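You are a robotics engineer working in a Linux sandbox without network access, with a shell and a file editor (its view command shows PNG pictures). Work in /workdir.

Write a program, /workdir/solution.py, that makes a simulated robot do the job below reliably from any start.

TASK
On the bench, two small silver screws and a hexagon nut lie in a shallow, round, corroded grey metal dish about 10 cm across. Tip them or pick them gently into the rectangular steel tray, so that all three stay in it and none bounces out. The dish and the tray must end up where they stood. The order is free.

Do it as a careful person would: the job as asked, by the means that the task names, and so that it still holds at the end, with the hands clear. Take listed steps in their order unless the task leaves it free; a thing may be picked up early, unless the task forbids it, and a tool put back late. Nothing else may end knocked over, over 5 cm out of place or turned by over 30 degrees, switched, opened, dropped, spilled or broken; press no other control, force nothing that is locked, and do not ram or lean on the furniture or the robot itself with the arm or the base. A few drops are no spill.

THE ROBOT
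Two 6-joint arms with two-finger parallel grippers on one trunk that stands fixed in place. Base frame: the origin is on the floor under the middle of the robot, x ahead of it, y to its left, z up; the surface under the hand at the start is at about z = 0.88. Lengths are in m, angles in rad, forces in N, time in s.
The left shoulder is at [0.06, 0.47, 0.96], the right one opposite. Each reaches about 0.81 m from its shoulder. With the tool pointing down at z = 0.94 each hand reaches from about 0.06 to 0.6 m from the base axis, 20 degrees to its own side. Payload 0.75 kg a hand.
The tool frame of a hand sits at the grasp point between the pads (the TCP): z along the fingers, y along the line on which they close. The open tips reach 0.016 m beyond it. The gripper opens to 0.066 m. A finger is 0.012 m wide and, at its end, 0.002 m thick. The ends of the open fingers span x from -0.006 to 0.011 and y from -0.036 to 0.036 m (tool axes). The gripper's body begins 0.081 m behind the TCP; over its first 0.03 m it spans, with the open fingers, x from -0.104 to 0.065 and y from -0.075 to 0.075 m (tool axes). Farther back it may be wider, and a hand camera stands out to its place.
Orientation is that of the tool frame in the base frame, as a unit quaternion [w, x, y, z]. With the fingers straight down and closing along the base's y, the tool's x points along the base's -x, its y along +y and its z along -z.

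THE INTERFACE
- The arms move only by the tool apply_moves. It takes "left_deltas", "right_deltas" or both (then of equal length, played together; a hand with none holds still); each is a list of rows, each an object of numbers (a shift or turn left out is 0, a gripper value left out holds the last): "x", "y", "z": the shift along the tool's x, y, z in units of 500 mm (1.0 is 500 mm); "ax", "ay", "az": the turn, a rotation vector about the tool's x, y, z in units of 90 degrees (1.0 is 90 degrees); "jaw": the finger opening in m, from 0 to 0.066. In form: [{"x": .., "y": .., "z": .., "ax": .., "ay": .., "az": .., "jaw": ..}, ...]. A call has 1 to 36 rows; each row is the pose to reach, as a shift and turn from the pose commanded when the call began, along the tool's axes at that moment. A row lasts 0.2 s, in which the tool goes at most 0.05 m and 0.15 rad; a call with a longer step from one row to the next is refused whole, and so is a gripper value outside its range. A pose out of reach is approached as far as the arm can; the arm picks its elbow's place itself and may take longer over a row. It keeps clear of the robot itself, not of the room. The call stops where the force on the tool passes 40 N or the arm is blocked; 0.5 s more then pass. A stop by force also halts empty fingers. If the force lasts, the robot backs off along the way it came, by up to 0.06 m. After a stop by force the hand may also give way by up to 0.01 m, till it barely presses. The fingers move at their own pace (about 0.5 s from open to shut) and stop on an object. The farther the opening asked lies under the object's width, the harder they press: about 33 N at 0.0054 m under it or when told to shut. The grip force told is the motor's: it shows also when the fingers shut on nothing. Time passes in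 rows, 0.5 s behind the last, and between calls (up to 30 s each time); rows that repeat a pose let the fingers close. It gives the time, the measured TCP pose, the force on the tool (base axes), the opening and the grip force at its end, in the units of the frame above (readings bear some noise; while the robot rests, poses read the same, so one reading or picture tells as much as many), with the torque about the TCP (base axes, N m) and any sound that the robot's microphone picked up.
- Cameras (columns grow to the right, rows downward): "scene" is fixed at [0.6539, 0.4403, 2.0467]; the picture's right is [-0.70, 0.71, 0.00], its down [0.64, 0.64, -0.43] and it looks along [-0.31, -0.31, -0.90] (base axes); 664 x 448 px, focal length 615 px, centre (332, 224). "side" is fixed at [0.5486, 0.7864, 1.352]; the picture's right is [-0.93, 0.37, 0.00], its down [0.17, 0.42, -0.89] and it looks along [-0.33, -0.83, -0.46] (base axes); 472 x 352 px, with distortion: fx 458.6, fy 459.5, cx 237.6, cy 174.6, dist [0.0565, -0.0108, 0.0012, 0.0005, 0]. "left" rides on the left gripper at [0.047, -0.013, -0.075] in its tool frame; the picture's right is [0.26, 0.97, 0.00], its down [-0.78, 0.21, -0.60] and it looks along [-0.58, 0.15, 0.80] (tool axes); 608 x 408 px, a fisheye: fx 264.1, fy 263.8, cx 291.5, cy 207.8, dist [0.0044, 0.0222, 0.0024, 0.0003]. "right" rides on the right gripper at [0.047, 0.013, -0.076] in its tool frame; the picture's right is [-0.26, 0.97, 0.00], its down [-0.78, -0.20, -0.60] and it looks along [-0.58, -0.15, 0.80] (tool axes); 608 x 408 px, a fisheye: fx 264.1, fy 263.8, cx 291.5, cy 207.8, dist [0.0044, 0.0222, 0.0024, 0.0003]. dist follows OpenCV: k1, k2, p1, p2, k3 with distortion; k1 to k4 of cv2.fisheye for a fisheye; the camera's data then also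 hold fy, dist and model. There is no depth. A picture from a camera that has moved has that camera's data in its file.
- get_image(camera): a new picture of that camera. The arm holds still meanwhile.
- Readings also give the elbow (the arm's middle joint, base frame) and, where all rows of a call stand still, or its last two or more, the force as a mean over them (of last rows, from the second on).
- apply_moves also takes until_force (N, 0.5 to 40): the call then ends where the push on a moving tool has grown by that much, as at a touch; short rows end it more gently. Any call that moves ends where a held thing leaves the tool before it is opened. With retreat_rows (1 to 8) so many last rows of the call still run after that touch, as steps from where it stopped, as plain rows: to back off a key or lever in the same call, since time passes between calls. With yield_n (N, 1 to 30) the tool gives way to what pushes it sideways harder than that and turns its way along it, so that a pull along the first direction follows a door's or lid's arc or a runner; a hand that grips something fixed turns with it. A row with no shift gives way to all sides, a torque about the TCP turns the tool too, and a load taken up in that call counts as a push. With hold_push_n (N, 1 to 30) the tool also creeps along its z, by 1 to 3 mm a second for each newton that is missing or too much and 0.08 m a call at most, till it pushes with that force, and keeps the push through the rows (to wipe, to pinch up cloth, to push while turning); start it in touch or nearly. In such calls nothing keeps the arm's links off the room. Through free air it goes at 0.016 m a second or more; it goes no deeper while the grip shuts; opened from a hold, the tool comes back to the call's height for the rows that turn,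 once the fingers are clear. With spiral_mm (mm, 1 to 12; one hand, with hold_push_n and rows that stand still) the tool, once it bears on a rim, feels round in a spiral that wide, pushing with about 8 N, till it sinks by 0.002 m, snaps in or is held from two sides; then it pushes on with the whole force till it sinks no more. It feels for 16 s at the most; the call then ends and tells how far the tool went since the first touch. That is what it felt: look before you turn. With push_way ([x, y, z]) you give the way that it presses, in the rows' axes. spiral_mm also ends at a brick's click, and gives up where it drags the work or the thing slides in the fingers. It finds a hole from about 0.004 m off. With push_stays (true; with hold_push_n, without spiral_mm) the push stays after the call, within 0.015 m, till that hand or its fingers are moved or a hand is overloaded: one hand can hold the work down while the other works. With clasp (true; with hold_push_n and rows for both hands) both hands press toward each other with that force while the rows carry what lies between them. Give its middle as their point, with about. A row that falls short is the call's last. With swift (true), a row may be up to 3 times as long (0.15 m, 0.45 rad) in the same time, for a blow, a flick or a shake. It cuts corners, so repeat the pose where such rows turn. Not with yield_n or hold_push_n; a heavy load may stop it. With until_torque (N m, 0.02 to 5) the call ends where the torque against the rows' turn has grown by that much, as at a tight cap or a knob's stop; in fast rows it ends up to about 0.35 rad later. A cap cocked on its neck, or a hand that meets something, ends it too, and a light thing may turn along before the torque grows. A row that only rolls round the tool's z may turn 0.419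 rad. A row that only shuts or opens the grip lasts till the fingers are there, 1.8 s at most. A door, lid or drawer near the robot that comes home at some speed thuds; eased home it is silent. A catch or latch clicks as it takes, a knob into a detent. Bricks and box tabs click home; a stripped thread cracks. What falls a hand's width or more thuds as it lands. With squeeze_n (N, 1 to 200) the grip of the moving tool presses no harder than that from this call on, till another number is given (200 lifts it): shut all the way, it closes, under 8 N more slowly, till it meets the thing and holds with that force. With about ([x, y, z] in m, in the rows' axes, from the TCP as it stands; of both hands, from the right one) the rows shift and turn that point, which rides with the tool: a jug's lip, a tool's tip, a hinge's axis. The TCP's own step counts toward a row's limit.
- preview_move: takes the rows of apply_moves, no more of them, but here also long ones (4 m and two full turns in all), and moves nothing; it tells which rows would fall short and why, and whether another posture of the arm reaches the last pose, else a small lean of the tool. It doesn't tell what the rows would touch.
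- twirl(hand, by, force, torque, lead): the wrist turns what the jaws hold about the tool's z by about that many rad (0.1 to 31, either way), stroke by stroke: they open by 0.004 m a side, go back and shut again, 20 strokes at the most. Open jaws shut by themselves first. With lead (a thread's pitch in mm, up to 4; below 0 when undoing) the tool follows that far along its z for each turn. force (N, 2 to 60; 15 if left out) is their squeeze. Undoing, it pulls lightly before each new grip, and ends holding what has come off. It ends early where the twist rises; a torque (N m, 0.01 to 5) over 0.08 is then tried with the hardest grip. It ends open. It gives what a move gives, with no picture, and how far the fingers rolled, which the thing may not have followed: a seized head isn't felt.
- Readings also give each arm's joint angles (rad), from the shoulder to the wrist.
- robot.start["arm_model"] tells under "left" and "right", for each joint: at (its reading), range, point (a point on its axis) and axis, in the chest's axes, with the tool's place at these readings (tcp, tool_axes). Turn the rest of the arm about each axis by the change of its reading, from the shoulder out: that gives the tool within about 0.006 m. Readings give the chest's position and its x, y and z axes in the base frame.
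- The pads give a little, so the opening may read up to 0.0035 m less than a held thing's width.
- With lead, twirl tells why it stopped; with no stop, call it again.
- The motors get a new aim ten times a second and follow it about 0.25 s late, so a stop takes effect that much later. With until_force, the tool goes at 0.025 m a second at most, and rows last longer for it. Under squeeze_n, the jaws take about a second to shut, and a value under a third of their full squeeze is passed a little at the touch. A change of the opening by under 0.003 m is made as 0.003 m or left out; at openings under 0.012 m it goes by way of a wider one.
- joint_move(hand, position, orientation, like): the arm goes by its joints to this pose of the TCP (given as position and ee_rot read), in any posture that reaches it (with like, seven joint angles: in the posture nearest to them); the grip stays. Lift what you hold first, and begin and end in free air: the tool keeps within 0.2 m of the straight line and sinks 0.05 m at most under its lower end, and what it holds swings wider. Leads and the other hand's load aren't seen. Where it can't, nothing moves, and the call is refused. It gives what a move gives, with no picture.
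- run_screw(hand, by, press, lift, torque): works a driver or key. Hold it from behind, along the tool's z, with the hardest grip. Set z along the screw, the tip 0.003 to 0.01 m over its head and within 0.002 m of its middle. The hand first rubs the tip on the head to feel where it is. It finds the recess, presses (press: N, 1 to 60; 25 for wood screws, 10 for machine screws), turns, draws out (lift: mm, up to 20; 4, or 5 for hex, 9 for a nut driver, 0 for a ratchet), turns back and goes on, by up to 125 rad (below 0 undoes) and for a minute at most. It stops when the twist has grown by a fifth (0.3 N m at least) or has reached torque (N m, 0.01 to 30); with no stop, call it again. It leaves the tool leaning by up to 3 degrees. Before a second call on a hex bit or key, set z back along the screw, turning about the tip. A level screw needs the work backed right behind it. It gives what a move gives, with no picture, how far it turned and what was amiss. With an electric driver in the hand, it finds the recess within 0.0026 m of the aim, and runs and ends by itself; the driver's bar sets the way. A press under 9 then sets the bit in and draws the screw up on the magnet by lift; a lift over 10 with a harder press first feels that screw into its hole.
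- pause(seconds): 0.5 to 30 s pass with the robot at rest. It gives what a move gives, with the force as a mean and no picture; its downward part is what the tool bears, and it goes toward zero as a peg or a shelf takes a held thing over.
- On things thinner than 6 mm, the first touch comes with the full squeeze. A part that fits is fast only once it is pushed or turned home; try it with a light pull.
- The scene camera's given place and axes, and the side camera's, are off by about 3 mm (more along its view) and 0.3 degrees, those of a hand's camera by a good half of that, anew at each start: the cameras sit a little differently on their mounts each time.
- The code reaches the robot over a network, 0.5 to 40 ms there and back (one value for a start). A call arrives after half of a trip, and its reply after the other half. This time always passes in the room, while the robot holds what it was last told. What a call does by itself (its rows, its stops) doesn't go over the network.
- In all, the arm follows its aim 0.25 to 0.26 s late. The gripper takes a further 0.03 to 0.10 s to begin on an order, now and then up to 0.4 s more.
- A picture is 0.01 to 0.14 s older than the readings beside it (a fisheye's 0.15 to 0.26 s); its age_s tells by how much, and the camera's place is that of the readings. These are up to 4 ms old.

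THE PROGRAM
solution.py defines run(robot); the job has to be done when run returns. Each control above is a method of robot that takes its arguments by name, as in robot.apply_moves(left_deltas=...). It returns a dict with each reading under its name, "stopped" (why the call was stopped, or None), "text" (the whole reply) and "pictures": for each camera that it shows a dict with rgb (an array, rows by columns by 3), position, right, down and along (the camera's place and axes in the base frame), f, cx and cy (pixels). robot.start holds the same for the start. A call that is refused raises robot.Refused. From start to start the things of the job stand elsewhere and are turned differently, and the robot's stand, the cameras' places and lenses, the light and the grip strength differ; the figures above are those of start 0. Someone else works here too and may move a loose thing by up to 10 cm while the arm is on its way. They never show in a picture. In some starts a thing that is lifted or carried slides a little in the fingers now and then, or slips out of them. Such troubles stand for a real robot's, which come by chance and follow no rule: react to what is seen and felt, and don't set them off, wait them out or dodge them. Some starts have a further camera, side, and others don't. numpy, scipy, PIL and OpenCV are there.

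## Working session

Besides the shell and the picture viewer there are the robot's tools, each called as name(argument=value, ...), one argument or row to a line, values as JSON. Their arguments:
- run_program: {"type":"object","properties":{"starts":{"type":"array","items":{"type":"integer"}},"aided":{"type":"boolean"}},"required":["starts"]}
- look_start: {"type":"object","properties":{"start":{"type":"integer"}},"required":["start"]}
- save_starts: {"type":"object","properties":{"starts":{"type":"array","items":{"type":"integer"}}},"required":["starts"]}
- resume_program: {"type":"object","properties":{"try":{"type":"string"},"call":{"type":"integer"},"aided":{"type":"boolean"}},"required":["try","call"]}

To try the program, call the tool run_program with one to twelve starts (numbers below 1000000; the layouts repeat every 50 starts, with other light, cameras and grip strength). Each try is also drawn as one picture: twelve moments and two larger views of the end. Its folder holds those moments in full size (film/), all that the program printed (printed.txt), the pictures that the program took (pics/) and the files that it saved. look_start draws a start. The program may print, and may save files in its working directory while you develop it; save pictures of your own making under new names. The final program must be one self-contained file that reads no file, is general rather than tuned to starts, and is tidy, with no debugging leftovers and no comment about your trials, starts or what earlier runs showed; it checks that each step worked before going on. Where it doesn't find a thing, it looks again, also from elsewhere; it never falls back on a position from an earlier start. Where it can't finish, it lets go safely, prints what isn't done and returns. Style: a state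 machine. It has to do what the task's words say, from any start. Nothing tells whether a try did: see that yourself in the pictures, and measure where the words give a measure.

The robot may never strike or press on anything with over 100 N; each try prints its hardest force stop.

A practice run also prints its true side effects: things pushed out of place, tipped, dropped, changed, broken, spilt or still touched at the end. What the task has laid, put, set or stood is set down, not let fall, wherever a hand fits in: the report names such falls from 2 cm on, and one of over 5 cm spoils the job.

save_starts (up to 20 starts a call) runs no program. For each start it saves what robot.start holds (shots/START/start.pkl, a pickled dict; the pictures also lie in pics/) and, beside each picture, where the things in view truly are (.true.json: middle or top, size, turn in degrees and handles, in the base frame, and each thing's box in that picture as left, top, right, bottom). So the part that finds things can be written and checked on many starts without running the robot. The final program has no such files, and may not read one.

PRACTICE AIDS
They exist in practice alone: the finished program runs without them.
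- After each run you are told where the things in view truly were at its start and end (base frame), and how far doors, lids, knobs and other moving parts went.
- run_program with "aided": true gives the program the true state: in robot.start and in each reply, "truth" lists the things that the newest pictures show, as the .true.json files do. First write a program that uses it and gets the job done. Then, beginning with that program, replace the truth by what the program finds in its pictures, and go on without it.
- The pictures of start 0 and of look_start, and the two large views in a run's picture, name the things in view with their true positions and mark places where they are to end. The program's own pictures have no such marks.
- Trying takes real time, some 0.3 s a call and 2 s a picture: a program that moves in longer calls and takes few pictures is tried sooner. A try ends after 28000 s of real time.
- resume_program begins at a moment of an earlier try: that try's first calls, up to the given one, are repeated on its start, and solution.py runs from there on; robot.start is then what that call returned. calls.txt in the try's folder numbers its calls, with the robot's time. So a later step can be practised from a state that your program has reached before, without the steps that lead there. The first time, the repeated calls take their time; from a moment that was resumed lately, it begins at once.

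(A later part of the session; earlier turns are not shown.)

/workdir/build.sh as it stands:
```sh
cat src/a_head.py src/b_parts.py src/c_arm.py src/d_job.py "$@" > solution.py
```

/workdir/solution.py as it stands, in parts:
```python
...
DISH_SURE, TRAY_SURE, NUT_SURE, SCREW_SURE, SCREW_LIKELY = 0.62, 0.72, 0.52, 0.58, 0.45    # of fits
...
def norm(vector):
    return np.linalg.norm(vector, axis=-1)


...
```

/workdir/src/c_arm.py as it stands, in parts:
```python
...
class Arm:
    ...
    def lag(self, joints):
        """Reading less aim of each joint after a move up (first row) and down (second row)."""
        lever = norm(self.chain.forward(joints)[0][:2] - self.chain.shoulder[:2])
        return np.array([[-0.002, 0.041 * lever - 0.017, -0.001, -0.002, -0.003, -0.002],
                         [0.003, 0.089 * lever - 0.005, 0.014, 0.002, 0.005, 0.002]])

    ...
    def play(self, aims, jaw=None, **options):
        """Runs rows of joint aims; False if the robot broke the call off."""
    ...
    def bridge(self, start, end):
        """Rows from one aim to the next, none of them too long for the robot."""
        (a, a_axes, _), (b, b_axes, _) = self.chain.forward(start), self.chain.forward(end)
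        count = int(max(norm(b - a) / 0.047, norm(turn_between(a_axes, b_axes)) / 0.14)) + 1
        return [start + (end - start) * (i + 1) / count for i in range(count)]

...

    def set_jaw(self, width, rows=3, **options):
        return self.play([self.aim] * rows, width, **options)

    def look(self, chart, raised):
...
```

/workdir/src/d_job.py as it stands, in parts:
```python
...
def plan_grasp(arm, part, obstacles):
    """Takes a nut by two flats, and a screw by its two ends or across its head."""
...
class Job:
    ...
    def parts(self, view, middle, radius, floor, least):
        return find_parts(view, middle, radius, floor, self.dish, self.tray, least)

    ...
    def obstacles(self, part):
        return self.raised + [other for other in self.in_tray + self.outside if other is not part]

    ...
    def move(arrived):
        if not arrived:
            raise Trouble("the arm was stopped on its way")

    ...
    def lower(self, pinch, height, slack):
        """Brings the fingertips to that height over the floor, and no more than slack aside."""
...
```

```bash
cd /workdir && cat src/d_job.py; cat dev/logwrap.py
```

```text
# ---------------------------------------------------------------- poses

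@dataclass
class Pinch:
    """A pose with the fingertips on the floor, on either side of a part."""
    arm: Arm
    place: np.ndarray
    axes: np.ndarray
    tilt: float
    opening: float
    floor: float
    cost: float

    def above(self, height):
        return self.place + UP * height, self.axes


def view_pose(arm, xy, z, distance, swivel):
    """The steepest pose in which the hand's camera looks at a point from that far, or None."""
    heading = arm.heading_to(xy) + swivel
    for tilt in np.radians(np.arange(5, 43, 2.5)):
        axes, slope = tool_axes(heading, tilt), tilt + 0.24
        camera = point(xy - distance * np.sin(slope) * direction(heading), z + distance * np.cos(slope))
        if arm.posture(camera - axes @ LENS_PLACE, axes) is not None:
            return camera - axes @ LENS_PLACE, axes
    return None


def hand_points(opening):
    """Points on the fingers and on the lower edge of the gripper's body, in the tool frame."""
    fingers = [corner + [spread * back, sign * (opening / 2 + out * (0.002 + 0.57 * back)), -back]
               for corner, spread in ((TIP_NEAR, 0.16), (TIP_FAR, -0.14)) for sign in (-1, 1)
               for out in (0, 0.5, 1) for back in np.arange(0, 0.04, 0.004)]
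    return np.array(fingers + [[0.065, y, -0.081] for y in np.linspace(-0.075, 0.075, 31)])


def plan_pinch(arm, xy, floor, heading, opening, obstacles, wanted_tilt):
    """The pose at this heading whose tilt is nearest to the wanted one, or None."""
    aside = abs(wrapped(heading - arm.heading_to(xy)))
    if aside > 1.2:
        return None
    for tilt in sorted(TILTS, key=lambda tilt: abs(tilt - wanted_tilt)):
        axes = tool_axes(heading, tilt)
        ahead = 0.00125 * (1 / np.tan(max(tilt, 0.35)) - np.tan(tilt + 0.35))    # of the pad's middle
        place = point(xy - ahead * direction(heading), floor) - axes @ TIP_NEAR
        if all(arm.posture(place + UP * height, axes) is not None for height in (0.045, 0.0)):
            points = np.vstack([place + hand_points(opening) @ axes.T, point(xy, floor)])
            room = min(np.maximum(thing.gap(points[:, :2]), points[:, 2] - thing.top).min()
                       for thing in obstacles if thing.top > floor)
            cost = 0.5 * aside + abs(tilt - wanted_tilt) + 150 * max(0.006 - room, 0.0)
            return Pinch(arm, place, axes, tilt, opening, floor, cost)
    return None


def cheapest(options):
    """The best of pairs of a pinch and a further cost, or None."""
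    pinches = [replace(pinch, cost=pinch.cost + cost) for pinch, cost in options if pinch]
    return min(pinches, key=lambda pinch: pinch.cost, default=None)


def plan_grasp(arm, part, obstacles):
    """Takes a nut by two flats, and a screw by its two ends or across its head."""
    if part.kind == "nut":
        ways = [(part.xy, np.radians(30 + skew) + flat, 0.034, abs(skew) / 100)
                for flat in np.arange(6) * np.pi / 3 for skew in (-15, 0, 15, 30)]
    else:
        head = part.xy - 0.008 * direction(part.angle)
        ways = [(part.xy, side, 0.034, 0.0) for side in (-np.pi / 2, np.pi / 2)]
        ways += [(head, end + np.radians(skew), 0.024, abs(skew) / 50)
                 for end in (0, np.pi) for skew in (-30, -15, 0, 15, 30)]
    return cheapest((plan_pinch(arm, xy, part.floor, part.angle + heading, opening, obstacles, TILT), cost)
                    for xy, heading, opening, cost in ways)


def plan_release(arm, spots, floor, obstacles, tilt):
    """The best of the spots to set a part down at; they come in the order of preference."""
    options = []
    for rank, xy in enumerate(spots):
        crowding = sum(100 * max(0.02 - thing.gap(xy), 0.0) for thing in obstacles if thing.top > floor)
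        options += [(plan_pinch(arm, xy, floor, arm.heading_to(xy) + swivel, 0.034, obstacles, tilt),
                     0.08 * rank + crowding) for swivel in (-0.6, -0.3, 0.0, 0.3, 0.6)]
    return cheapest(options)


# ---------------------------------------------------------------- the job

class Job:
    """A state machine: each state is a method that does one step and returns the next state."""

    def __init__(self, robot):
        self.robot = robot
        self.arms = [Arm(robot, "left"), Arm(robot, "right")]
        self.arm = None          # the arm over the bench; the other one is parked
        self.chart = self.dish = self.tray = None
        self.in_tray, self.outside = [], []    # the parts last seen in the tray, and elsewhere
        self.delivered = 0
        self.grasp = self.release = self.part = None
        self.holding = False
        self.last_held = None    # where a part last left the fingers outside the tray
        self.unsearched = None
        self.duds = []           # places at which a seeming part could not be taken
        self.tray_doubted = None
        self.troubles = 0

    def run(self):
        state = self.survey
        for _ in range(MAX_STEPS):
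            try:
                state = state()
            except (Trouble, self.robot.Refused) as trouble:
                print(f"{state.__name__}: {trouble}")
                self.troubles += 1
                self.let_go()
                state = self.survey if self.troubles < MAX_TROUBLES else None
            if state is None:
                break
        self.finish()

    # ------------------------------------------------------------ states

    def survey(self):
        """With both arms out of the way, maps the bench and finds the dish and the tray."""
        self.park()
        self.dish = self.tray = None
        for camera in ("scene", "side"):
            if camera in self.robot.start["pictures"] and not (self.dish and self.tray):
                view = View(self.robot.get_image(camera=camera)["pictures"][camera])
                self.recognise(view, Grid(WORK_LOW, WORK_HIGH, 0.0015))
                if camera == "scene":
                    self.chart = BenchMap(view, self.raised)
        for xy in LOOKOUTS:
            if not (self.dish and self.tray):
                self.recognise(self.look_at(xy, BENCH_Z, 0.3), Grid.around(xy, 0.25, 0.0015))
        if not (self.dish and self.tray):
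            raise Trouble(f"the {'tray' if self.dish else 'dish'} isn't to be seen")
        return self.check_tray

    def check_tray(self):
        """Looks where the tray stands and what lies in it."""
        self.in_tray, seen = [], False
        for swivel in (0.0, 0.6, -0.6):
            view = self.look_at(self.tray.xy, TRAY_FLOOR_Z, 0.24, swivel)
            tray = find_tray(view, Grid.around(self.tray.xy, 0.2, 0.0015), TRAY_ANGLES)
            if tray.score < TRAY_SURE:
                continue
            seen = True
            if norm(tray.xy - self.tray.xy) > 0.012 or abs(wrapped(tray.angle - self.tray.angle, np.pi)) > 0.1:
                self.tray, self.in_tray = tray, []
            self.in_tray = merged(self.in_tray + self.parts(view, tray.xy, 0.085, TRAY_FLOOR_Z, SCREW_SURE))
            if len(self.in_tray) >= min(self.delivered, 3):
                break
        if not seen:
            raise Trouble("the tray isn't where it was")
        return self.check_dish

    def check_dish(self):
        """Looks where the dish stands and picks the next part on it."""
        self.outside, seen = [], False
        for swivel, least in ((0.0, SCREW_SURE), (-0.5, SCREW_SURE), (0.5, SCREW_LIKELY)):
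            view = self.look_at(self.dish.xy, DISH_Z, 0.19, swivel)
            dish = find_dish(view, Grid.around(self.dish.xy, 0.17, 0.001))
            if dish.score > DISH_SURE:
                self.dish, seen = dish, True
                self.outside = self.parts(view, dish.xy, DISH_RADIUS, DISH_Z, least)
                if self.choose():
                    return self.approach
                if not self.missing():
                    return None
        if not seen:
            raise Trouble("the dish isn't where it was")
        self.unsearched = self.surroundings()
        return self.search_bench

    def search_bench(self):
        """Looks over the next patch of the bench for a part that isn't in the dish or the tray."""
        if not len(self.unsearched):
            raise Trouble("a part is missing, and not to be seen on the bench")
        centre = self.dish.xy if self.last_held is None else self.last_held
        nearest = self.unsearched[norm(self.unsearched - centre).argmin()]
        aim = np.array([min(nearest[0], self.far_edge), nearest[1]])
        view = self.look_at(aim, BENCH_Z, 0.21)
        shown = view.shows(self.unsearched, BENCH_Z) & (norm(self.unsearched - aim) < 0.09)
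        self.unsearched = self.unsearched[~shown & (norm(self.unsearched - nearest) > 0.03)]
        found = self.parts(view, aim, 0.11, BENCH_Z, SCREW_LIKELY)
        if found:
            # What lies on the bench keeps its place when seen from elsewhere; taller things don't.
            view = self.look_at(aim - [0.0, np.copysign(0.05, aim[1] - found[0].xy[1])], BENCH_Z, 0.21)
            self.outside = [part for part in self.parts(view, aim, 0.11, BENCH_Z, SCREW_LIKELY)
                            if any(other.kind == part.kind and norm(other.xy - part.xy) < 0.004
                                   and other.score + part.score > 2 * SCREW_SURE - 0.1 for other in found)]
            if self.choose():
                return self.approach
        return self.search_bench

    def approach(self):
        """Brings the open fingers over the part and looks at it from there."""
        arm, part = self.grasp.arm, self.part
        if arm is not self.arm:
            self.look_at(part.xy, part.floor, 0.19, arms=[arm])
        self.move(arm.glide(self.grasp.above(0.045), self.grasp.above(0.028), jaw=self.grasp.opening))
        view = arm.look(self.chart, self.raised)
        found = view and [other for other in self.parts(view, part.xy, 0.012, part.floor, SCREW_LIKELY)
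                          if other.kind == part.kind]
        grasp = found and plan_grasp(arm, found[0], self.obstacles(part))
        if not grasp:
            self.duds.append(part.xy)
            return self.check_dish
        if grasp.opening != self.grasp.opening or norm(turn_between(grasp.axes, self.grasp.axes)) > 0.3:
            self.move(arm.glide(grasp.above(0.028), jaw=grasp.opening))
            arm.look(self.chart, self.raised)
        self.part, self.grasp = found[0], grasp
        return self.pick

    def pick(self):
        """Sets the fingertips on the floor, closes them on the part and lifts it a little."""
        arm, grasp = self.arm, self.grasp
        self.last_held = self.part.xy
        self.lower(grasp, -0.001, 0.0022)
        arm.set_jaw(0.0, rows=6, squeeze_n=SQUEEZE)
        self.holding = MIN_HELD < arm.width < MAX_HELD
        if not self.holding:
            self.duds.append(self.part.xy)
            arm.set_jaw(grasp.opening)
            return self.check_dish
        arm.glide(grasp.above(CARRY_Z - grasp.floor), step=0.01)
        return self.carry if self.still_holding() else self.check_tray

    def carry(self):
        """Carries the part low over the bench, and makes sure that the tray is under it."""
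        arm, release = self.arm, self.release
        arm.glide(release.above(CARRY_Z - release.floor))
        view = self.still_holding() and arm.look(self.chart, self.raised)
        if not self.still_holding():
            return self.check_tray
        if release.floor == TRAY_FLOOR_Z and not self.tray_under_hand(view):
            self.release = self.grasp
            return self.carry
        return self.set_down

    def set_down(self):
        """Lowers the part to the floor and lets it go."""
        arm, release = self.arm, self.release
        self.lower(release, 0.001 + PART_RADIUS * abs(release.tilt - self.grasp.tilt), 0.006)
        if release.floor == TRAY_FLOOR_Z:
            self.delivered += 1
        else:
            self.last_held = arm.tip[:2]
        self.open_and_leave()
        return self.survey if release is self.grasp else self.check_tray

    def finish(self):
        """Clears the hands away and tells what is left undone."""
        self.let_go()
        try:
            self.park()
        except (Trouble, self.robot.Refused) as trouble:
            print(f"Not done: the hands aren't parked ({trouble}).")
        if self.missing():
            print(f"Not done: not seen in the tray: {', '.join(self.missing())}.")
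        else:
            print("Done: both screws and the nut lie in the tray.")

    # ------------------------------------------------------------ seeing

    @property
    def raised(self):
        return [thing for thing in (self.dish, self.tray) if thing]

    @property
    def far_edge(self):
        """Tall things may stand behind the dish and the tray; the hand looks from no farther out."""
        return max(self.dish.xy[0], self.tray.xy[0]) + 0.03

    def recognise(self, view, grid):
        if not self.dish:
            dish = find_dish(view, grid)
            self.dish = dish if dish.score > DISH_SURE else None
        if not self.tray:
            tray = find_tray(view, grid, TRAY_ANGLES)
            self.tray = tray if tray.score > TRAY_SURE else None

    def parts(self, view, middle, radius, floor, least):
        return find_parts(view, middle, radius, floor, self.dish, self.tray, least)

    def missing(self):
        kinds = [part.kind for part in self.in_tray]
        return ["screw"] * (2 - kinds.count("screw")) + ["nut"] * (1 - kinds.count("nut"))

    def surroundings(self):
        """Places on the bench round the dish and the tray, to which a part may have strayed."""
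        outline = np.vstack([self.dish.outline(), self.tray.outline()])
        low, high = outline.min(0) - 0.12, outline.max(0) + 0.12
        places = Grid(np.maximum(low, WORK_LOW + 0.08), [self.far_edge + 0.06, high[1]], 0.015).places()
        return places[floor_at(places, self.dish, self.tray) == BENCH_Z]

    def look_at(self, xy, z, distance, swivel=0.0, arms=None):
        """A placed picture of a point, taken with the open hand from above."""
        for shift in (0.0, 0.3, -0.3):
            for arm in arms or sorted(self.arms, key=lambda arm: arm is not (self.arm or self.arms[0])):
                pose = view_pose(arm, xy, z, distance, swivel + shift)
                if pose:
                    self.bring(arm, pose)
                    view = arm.look(self.chart, self.raised)
                    if view:
                        self.chart.extend(view, self.raised)
                        return view
                    break
        raise Trouble(f"no usable picture of {np.round(xy, 2)}")

    def tray_under_hand(self, view):
        """Whether the rim runs where it did.  If it was doubted there before, it is trusted."""
        if self.tray_doubted is not None and norm(self.tray_doubted - self.tray.xy) < 0.01:
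            self.tray_doubted = None
            return True
        grid = Grid.around(self.tray.xy, 0.105, 0.0015)
        near = norm(grid.places() - self.tray.xy) < 0.006
        angles = self.tray.angle + np.radians([-3, 0, 3])
        if view and find_tray(view, grid, angles, 0.25, near).score > 0.6:
            return True
        self.tray_doubted = self.tray.xy
        return False

    # ------------------------------------------------------------ planning

    def obstacles(self, part):
        return self.raised + [other for other in self.in_tray + self.outside if other is not part]

    def choose(self):
        """Chooses a part, an arm and a spot: in the tray, or else where the other arm takes over."""
        for part in self.outside:
            if sum(norm(dud - part.xy) < 0.008 for dud in self.duds) >= (4 if part.score > 0.6 else 2):
                continue
            obstacles = self.obstacles(part)
            grasps = [grasp for arm in self.arms if (grasp := plan_grasp(arm, part, obstacles))]
            plans = [(grasp, plan_release(grasp.arm, self.tray.place(TRAY_SPOTS), TRAY_FLOOR_Z,
                                          obstacles, min(grasp.tilt, 0.6))) for grasp in grasps]
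            if not any(release for _, release in plans):
                plans = [(grasp, plan_release(grasp.arm, self.relay_spots(part), BENCH_Z,
                                              obstacles, min(grasp.tilt, 0.6))) for grasp in grasps]
            plans = [(grasp, release) for grasp, release in plans if release]
            if plans:
                self.part = part
                self.grasp, self.release = min(plans, key=lambda plan: plan[0].cost + plan[1].cost
                                               + (plan[0].arm is not self.arm))
                return True
        return False

    def relay_spots(self, part):
        """Free places between the dish and the tray that are easy to reach for both arms."""
        way = self.tray.xy - self.dish.xy
        spots = [self.dish.xy + share * way + aside * direction(bearing(way) + np.pi / 2)
                 for share in np.linspace(0, 1, 21) for aside in (-0.03, 0.0, 0.03, 0.05)]
        spots = [xy for xy in spots if min(-self.dish.depth(xy), -self.tray.depth(xy), part.gap(xy)) > 0.025]
        return sorted(spots, key=lambda xy: max(norm(xy - arm.chain.shoulder[:2]) for arm in self.arms))[:6]

    # ------------------------------------------------------------ moving

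    @staticmethod
    def move(arrived):
        if not arrived:
            raise Trouble("the arm was stopped on its way")

    def bring(self, arm, pose):
        """Brings an open hand to a pose well above the bench."""
        if self.arm not in (None, arm):
            self.park()
        if self.arm and arm.tip[2] < CLEAR_Z - 0.01:
            self.move(arm.rise(CLEAR_Z))
        if not (self.arm and arm.synced):
            self.arm = arm
            arm.swing(*pose)
        self.move(arm.glide(pose, step=0.03, jaw=JAW_OPEN))

    def park(self):
        for arm, outward in zip(self.arms[::-1], (-0.7, 0.7)):
            place = point(arm.chain.shoulder[:2] + 0.27 * direction(outward), BENCH_Z + 0.27)
            if norm(arm.place - place) > 0.05:
                if arm.tip[2] < CLEAR_Z + 0.03:
                    arm.rise(CLEAR_Z + 0.04)
                arm.swing(place, tool_axes(outward, 0.1))
        self.arm = None

    def lower(self, pinch, height, slack):
        """Brings the fingertips to that height over the floor, and no more than slack aside."""
        arm = pinch.arm
        for _ in range(4):
            arrived = arm.glide(pinch.above(0.009), step=0.008) and arm.glide(pinch.above(height), step=0.004)
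            for extra in (0.001, 0.003):
                if arrived and arm.place[2] - pinch.place[2] > height + 0.0022:
                    arrived = arm.glide(pinch.above(height - extra))
            if self.holding and arm.width < MIN_HELD:
                return
            self.move(arrived)
            miss = arm.place - pinch.above(height)[0]
            if miss[2] > 0.006:
                raise Trouble("something lies under the fingers")
            if norm(miss[:2]) < slack:
                return

    def still_holding(self):
        if self.holding and self.arm.width < MIN_HELD:
            print(f"The {self.part.kind} slipped out of the fingers.")
            self.holding, self.last_held = False, self.arm.tip[:2]
        elif not self.arm.synced:
            raise Trouble("the arm was stopped on its way")
        return self.holding

    def open_and_leave(self):
        self.arm.set_jaw(max(self.arm.width + 0.010, 0.020))
        self.holding = False
        self.arm.rise(CLEAR_Z)

    def let_go(self):
        """After trouble, sets a held part down on whatever lies under it."""
        if not self.holding:
            return
        arm = self.arm
        try:
            self.last_held = arm.tip[:2]
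            drop = arm.tip[2] - floor_at(arm.tip[:2], self.dish, self.tray) - 0.003
            arm.glide((arm.place - UP * max(drop, 0.0), arm.axes), step=0.005)
            self.open_and_leave()
        except (Trouble, self.robot.Refused) as trouble:
            print(f"Not done: the {self.part.kind} couldn't be set down ({trouble}).")


def run(robot):
    Job(robot).run()


import pickle as _pk, traceback as _tb, sys as _sys, io as _io
class _Log:
    def __init__(s, robot):
        s._r=robot; s.start=robot.start; s.Refused=robot.Refused; s.log=[dict(robot.start)]; s.last=robot.start
    def __getattr__(s,name):
        f=getattr(s._r,name)
        def call(**kw):
            o=f(**kw); o=dict(o); o['call']=(name,kw); s.log.append(o); s.last=o
            if o.get('stopped'): print('STOP',len(s.log)-1,name,o['stopped'])
            return o
        return call
_LOG=None
def note(**kw): _LOG.log[-1].setdefault('notes',[]).append(kw)
def _patch():
    g=Arm.glide
    def glide(self,*poses,**kw):
        a0,j0=self.aim.copy(),self.joints.copy()
        ok=g(self,*poses,**kw); note(kind='glide',side=self.side,goal=poses[-1],place=self.place,axes=self.axes,aim=self.aim.copy(),joints=self.joints.copy(),aim0=a0,joints0=j0,ok=ok); return ok
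    Arm.glide=glide
    l=Arm.look
    def look(self,chart,raised):
        v=l(self,chart,raised)
        note(kind='look',side=self.side,ok=v is not None,pose=None if v is None else (v.position,v.axes),error=self.error.copy(),place=self.place,axes=self.axes,width=self.width,lens=np.median(self.lenses,0) if self.lenses else None,raised=[(type(t).__name__,t.xy.copy(),getattr(t,'angle',0)) for t in raised],clear=None if v is None else np.packbits(v.clear>0))
        if v is None: print('LOOK FAILED',len(_LOG.log)-1)
        return v
    Arm.look=look
    f=lambda a:' '.join('%.0f'%(1000*x) for x in a)
    def wrap(name):
        m=getattr(Job,name)
        def st(self):
            n=m(self); a=self.arm; t='%d %s -> %s'%(len(_LOG.log)-1,name,n and n.__name__)
            if name=='survey': t+=' dish %s %.2f tray %s %.0f %.2f'%(f(self.dish.xy),self.dish.score,f(self.tray.xy),np.degrees(self.tray.angle),self.tray.score)
            if name=='check_tray': t+=' %s %.2f '%(f(self.tray.xy),self.tray.score)+' '.join('%s %.2f'%(p.kind,p.score) for p in self.in_tray)
            if name in('check_dish','search_bench'): t+=' '+' '.join('%s(%s) %.2f'%(p.kind,f(p.xy),p.score) for p in self.outside)
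            if n and n.__name__ in('approach','pick'): t+=' | %s %s %.2f ang %.0f open %.0f tilt %.0f cost %.2f rel %.3f cost %.2f'%(self.grasp.arm.side,self.part.kind,self.part.score,np.degrees(self.part.angle),1000*self.grasp.opening,np.degrees(self.grasp.tilt),self.grasp.cost,self.release.floor,self.release.cost)
            if name in('pick','carry'): t+=' width %.4f tipz %.4f'%(a.width,a.tip[2])
            print(t); note(kind='state',name=name); return n
        st.__name__=name; setattr(Job,name,st)
    for name in 'survey check_tray check_dish search_bench approach pick carry set_down'.split(): wrap(name)
    lo=Job.lower
    def lower(self,pinch,h,slack):
        n=len(_LOG.log); lo(self,pinch,h,slack); print('   lowered in',len(_LOG.log)-n,'calls',(1000*(pinch.arm.place-pinch.place)).round(1))
    Job.lower=lower
_run=run
def run(robot):
    global _LOG
    _LOG=_Log(robot); _patch()
    out=_sys.stdout; buf=_io.StringIO(); _sys.stdout=buf
    try: _run(_LOG)
    except Exception: print(_tb.format_exc()); out.write('CRASH '+_tb.format_exc()[-300:])
    finally:
        _sys.stdout=out; open('out.txt','w').write(buf.getvalue()); out.write(''.join(l+'\n' for l in buf.getvalue().split('\n') if l.startswith(('Not done','The ','STOP','LOOK')) or ': ' in l[:16])[:600])
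        for o in _LOG.log:
            for p in o.get('pictures',{}).values(): pass
        _pk.dump(_LOG.log,open('log.pkl','wb'))
```

```bash
cd /workdir && cat dev/moves.py dev/drag.py && ls runs | tr '\n' ' ' && cat runs/008_start65/out.txt && python dev/moves.py runs/008*
```

```text
import pickle,sys,numpy as np
for run in sys.argv[1:]:
    log=pickle.load(open(run+'/log.pkl','rb')); seen={}
    for i,o in enumerate(log):
        for t in o.get('truth',[]):
            seen.setdefault(t['name'],[]).append((i,np.array(t['centre']),t.get('yaw')))
    s=run.split('/')[-1]
    for n,l in seen.items():
        if 'screw' in n or 'large nut' in n: continue
        d=np.array([np.linalg.norm(c-l[0][1]) for _,c,_ in l])
        if n in('corroded end plate','steel parts tray') or d.max()>.003: s+=f' | {n} max {d.max()*1000:.0f} end {d[-1]*1000:.0f} yaw {l[-1][2]-l[0][2]:.0f}'
    print(s)
import pickle,sys,numpy as np
np.set_printoptions(precision=1,suppress=True,linewidth=170)
for run in sys.argv[1:]:
    log=pickle.load(open(run+'/log.pkl','rb')); prev={}; pp=None
    for i,o in enumerate(log):
        for t in o.get('truth',[]):
            if t['name'] in('corroded end plate','steel parts tray'):
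                c=np.array(t['centre'])
                if t['name'] in prev and np.linalg.norm(c-prev[t['name']])>.0015:
                    k=o['call'][1]; rows=k.get('left_deltas',k.get('right_deltas',[{}]))
                    print(run[-7:],i,t['name'][:8],1000*(c-prev[t['name']]),o['call'][0],len(rows),'jaw',rows[-1].get('jaw'),'hand moved',1000*(np.array(o['left_position'])-pp) if 'left_position' in o else '',o.get('left_contact_force'))
                prev[t['name']]=c
        if 'left_position' in o: pp=np.array(o['left_position'])
003_start0 004_start0 004_start1 004_start6 004_start9 005_start1 006_start1 007_start50 007_start52 007_start53 007_start54 007_start55 007_start56 007_start57 007_start58 007_start59 007_start60 007_start61 007_start62 008_start63 008_start65 008_start66 008_start67 008_start68 008_start73 3 survey -> check_tray dish 485 -79 0.95 tray 454 117 25 0.99
7 check_tray -> check_dish 454 117 0.99 
10 check_dish -> approach nut(510 -87) 0.68 screw(473 -105) 0.90 screw(492 -50) 0.85 | left nut 0.68 ang 0 open 34 tilt 48 cost 1.01 rel 0.884 cost 0.02
13 approach -> pick | left nut 0.74 ang 0 open 34 tilt 48 cost 1.01 rel 0.884 cost 0.02
   lowered in 4 calls [ 1.4 -1.5  1. ]
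19 pick -> carry width 0.0211 tipz 0.9196
22 carry -> set_down width 0.0211 tipz 0.9160
   lowered in 2 calls [ 0.3 -0.5  4.8]
26 set_down -> check_tray
29 check_tray -> check_dish 454 117 0.99 nut 0.70
32 check_dish -> approach screw(474 -105) 0.88 screw(493 -50) 0.84 | left screw 0.88 ang 24 open 34 tilt 45 cost 0.36 rel 0.884 cost 0.34
35 approach -> pick | left screw 0.71 ang 220 open 34 tilt 45 cost 0.30 rel 0.884 cost 0.34
   lowered in 4 calls [ 0.3 -0.9  2.6]
41 pick -> carry width 0.0221 tipz 0.9208
44 carry -> set_down width 0.0218 tipz 0.9167
   lowered in 2 calls [ 0.1 -0.   4.1]
48 set_down -> check_tray
51 check_tray -> check_dish 454 117 0.99 nut 0.71 screw 0.84
54 check_dish -> approach screw(493 -51) 0.83 | left screw 0.83 ang 22 open 34 tilt 36 cost 0.26 rel 0.884 cost 1.01
57 approach -> pick | left screw 0.87 ang 24 open 34 tilt 36 cost 0.24 rel 0.884 cost 1.01
   lowered in 4 calls [ 1.  -1.6  0.8]
63 pick -> carry width 0.0218 tipz 0.9187
66 carry -> set_down width 0.0214 tipz 0.9190
   lowered in 2 calls [-0.4 -0.2  2.4]
70 set_down -> check_tray
73 check_tray -> check_dish 454 117 0.99 nut 0.70 screw 0.85 screw 0.81
76 check_dish -> None 
Done: both screws and the nut lie in the tray.
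008_start63 | steel parts tray max 0 end 0 yaw 0 | corroded end plate max 5 end 5 yaw 1
008_start65 | steel parts tray max 0 end 0 yaw 0 | corroded end plate max 4 end 4 yaw 0
008_start66 | steel parts tray max 0 end 0 yaw 0 | corroded end plate max 1 end 1 yaw 0
008_start67 | steel parts tray max 0 end 0 yaw 0 | corroded end plate max 6 end 6 yaw 0
008_start68 | steel parts tray max 0 end 0 yaw 0 | corroded end plate max 1 end 1 yaw 0
008_start73 | steel parts tray max 0 end 0 yaw 0 | corroded end plate max 6 end 6 yaw 1
```

```bash
cd /workdir && grep -n "lower\|0\.00[0-9]" dev/exp2.py | head -40; cat dev/data.py
```

```text
8:    ahead=0.00125*(1/np.tan(tilt)-np.tan(tilt+0.35))
30:    todo=[('large nut',(0.0265,-0.01),None),('s',(0.0075,0.027),np.radians(22)),('s',(-0.011,-0.028),np.radians(28))]
64:CLEAR=0.001;SQ=12;NUT_A=-30
import pickle,sys,glob,numpy as np,cv2
sys.path.insert(0,'/workdir')
def lib(*names):
    ns={}
    import types
    m=types.ModuleType('lib'); sys.modules['lib']=m
    exec(compile(''.join(open('/workdir/src/%s.py'%n).read() for n in names),'lib','exec'),m.__dict__)
    return m
def looks(S,run):
    log=pickle.load(open(run+'/log.pkl','rb')); out=[]
    for i,o in enumerate(log):
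        for n in o.get('notes',[]):
            if n['kind']=='look' and n['ok']:
                v=S.View(o['pictures'][n['side']]); v.position,v.axes=n['pose']
                v.clear=np.unpackbits(n['clear'])[:v.grey.size].reshape(v.grey.shape).astype(np.float32)
                v.idx=i; v.note=n; v.truth=o.get('truth',[]); out.append(v)
    return log,out
```

```bash
cd /workdir && python - <<'E'
import re
p='src/c_arm.py'; s=open(p).read()
s=s.replace('''    def set_jaw(self, width, rows=3, **options):
        return self.play([self.aim] * rows, width, **options)
''','''    def relax(self):
        """Aims each joint at the middle of its slack, so that the hand stays put but doesn't press."""
        aims = self.bridge(self.aim, self.joints - self.lag(self.joints).mean(0))
        return self.play(aims + aims[-1:])

    def set_jaw(self, width, rows=3, **options):
        return self.play([self.aim] * rows, width, **options)
''')
open(p,'w').write(s)
p='src/d_job.py'; s=open(p).read()
s=s.replace('''        self.lower(grasp, -0.001, 0.0022)
        arm.set_jaw''','''        self.lower(grasp, 0.0, 0.0022)
        self.move(arm.relax())
        arm.set_jaw''')
s=s.replace('''        found = view and [other for other in self.parts(view, part.xy, 0.012, part.floor, SCREW_LIKELY)
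                          if other.kind == part.kind]
        grasp = found and plan_grasp(arm, found[0], self.obstacles(part))
        if not grasp:
            self.duds.append(part.xy)
            return self.check_dish
''','''        near = self.parts(view, part.xy, 0.012, part.floor, SCREW_LIKELY - 0.05) if view else []
        found = next((other for other in near if other.kind == part.kind), None)
        if found and norm(found.xy - part.xy) < 0.004 and found.score < part.score - 0.1:
            found = part    # it hasn't moved, and was seen more clearly from above
        grasp = found and plan_grasp(arm, found, self.obstacles(part))
        if not grasp:
            self.duds.append(part.xy)
            return self.check_dish
''')
s=s.replace("self.part, self.grasp = found[0], grasp","self.part, self.grasp = found, grasp")
open(p,'w').write(s)
E
sh build.sh dev/logwrap.py && python -c "import ast;ast.parse(open('solution.py').read())"
```

```text
(no output)
```

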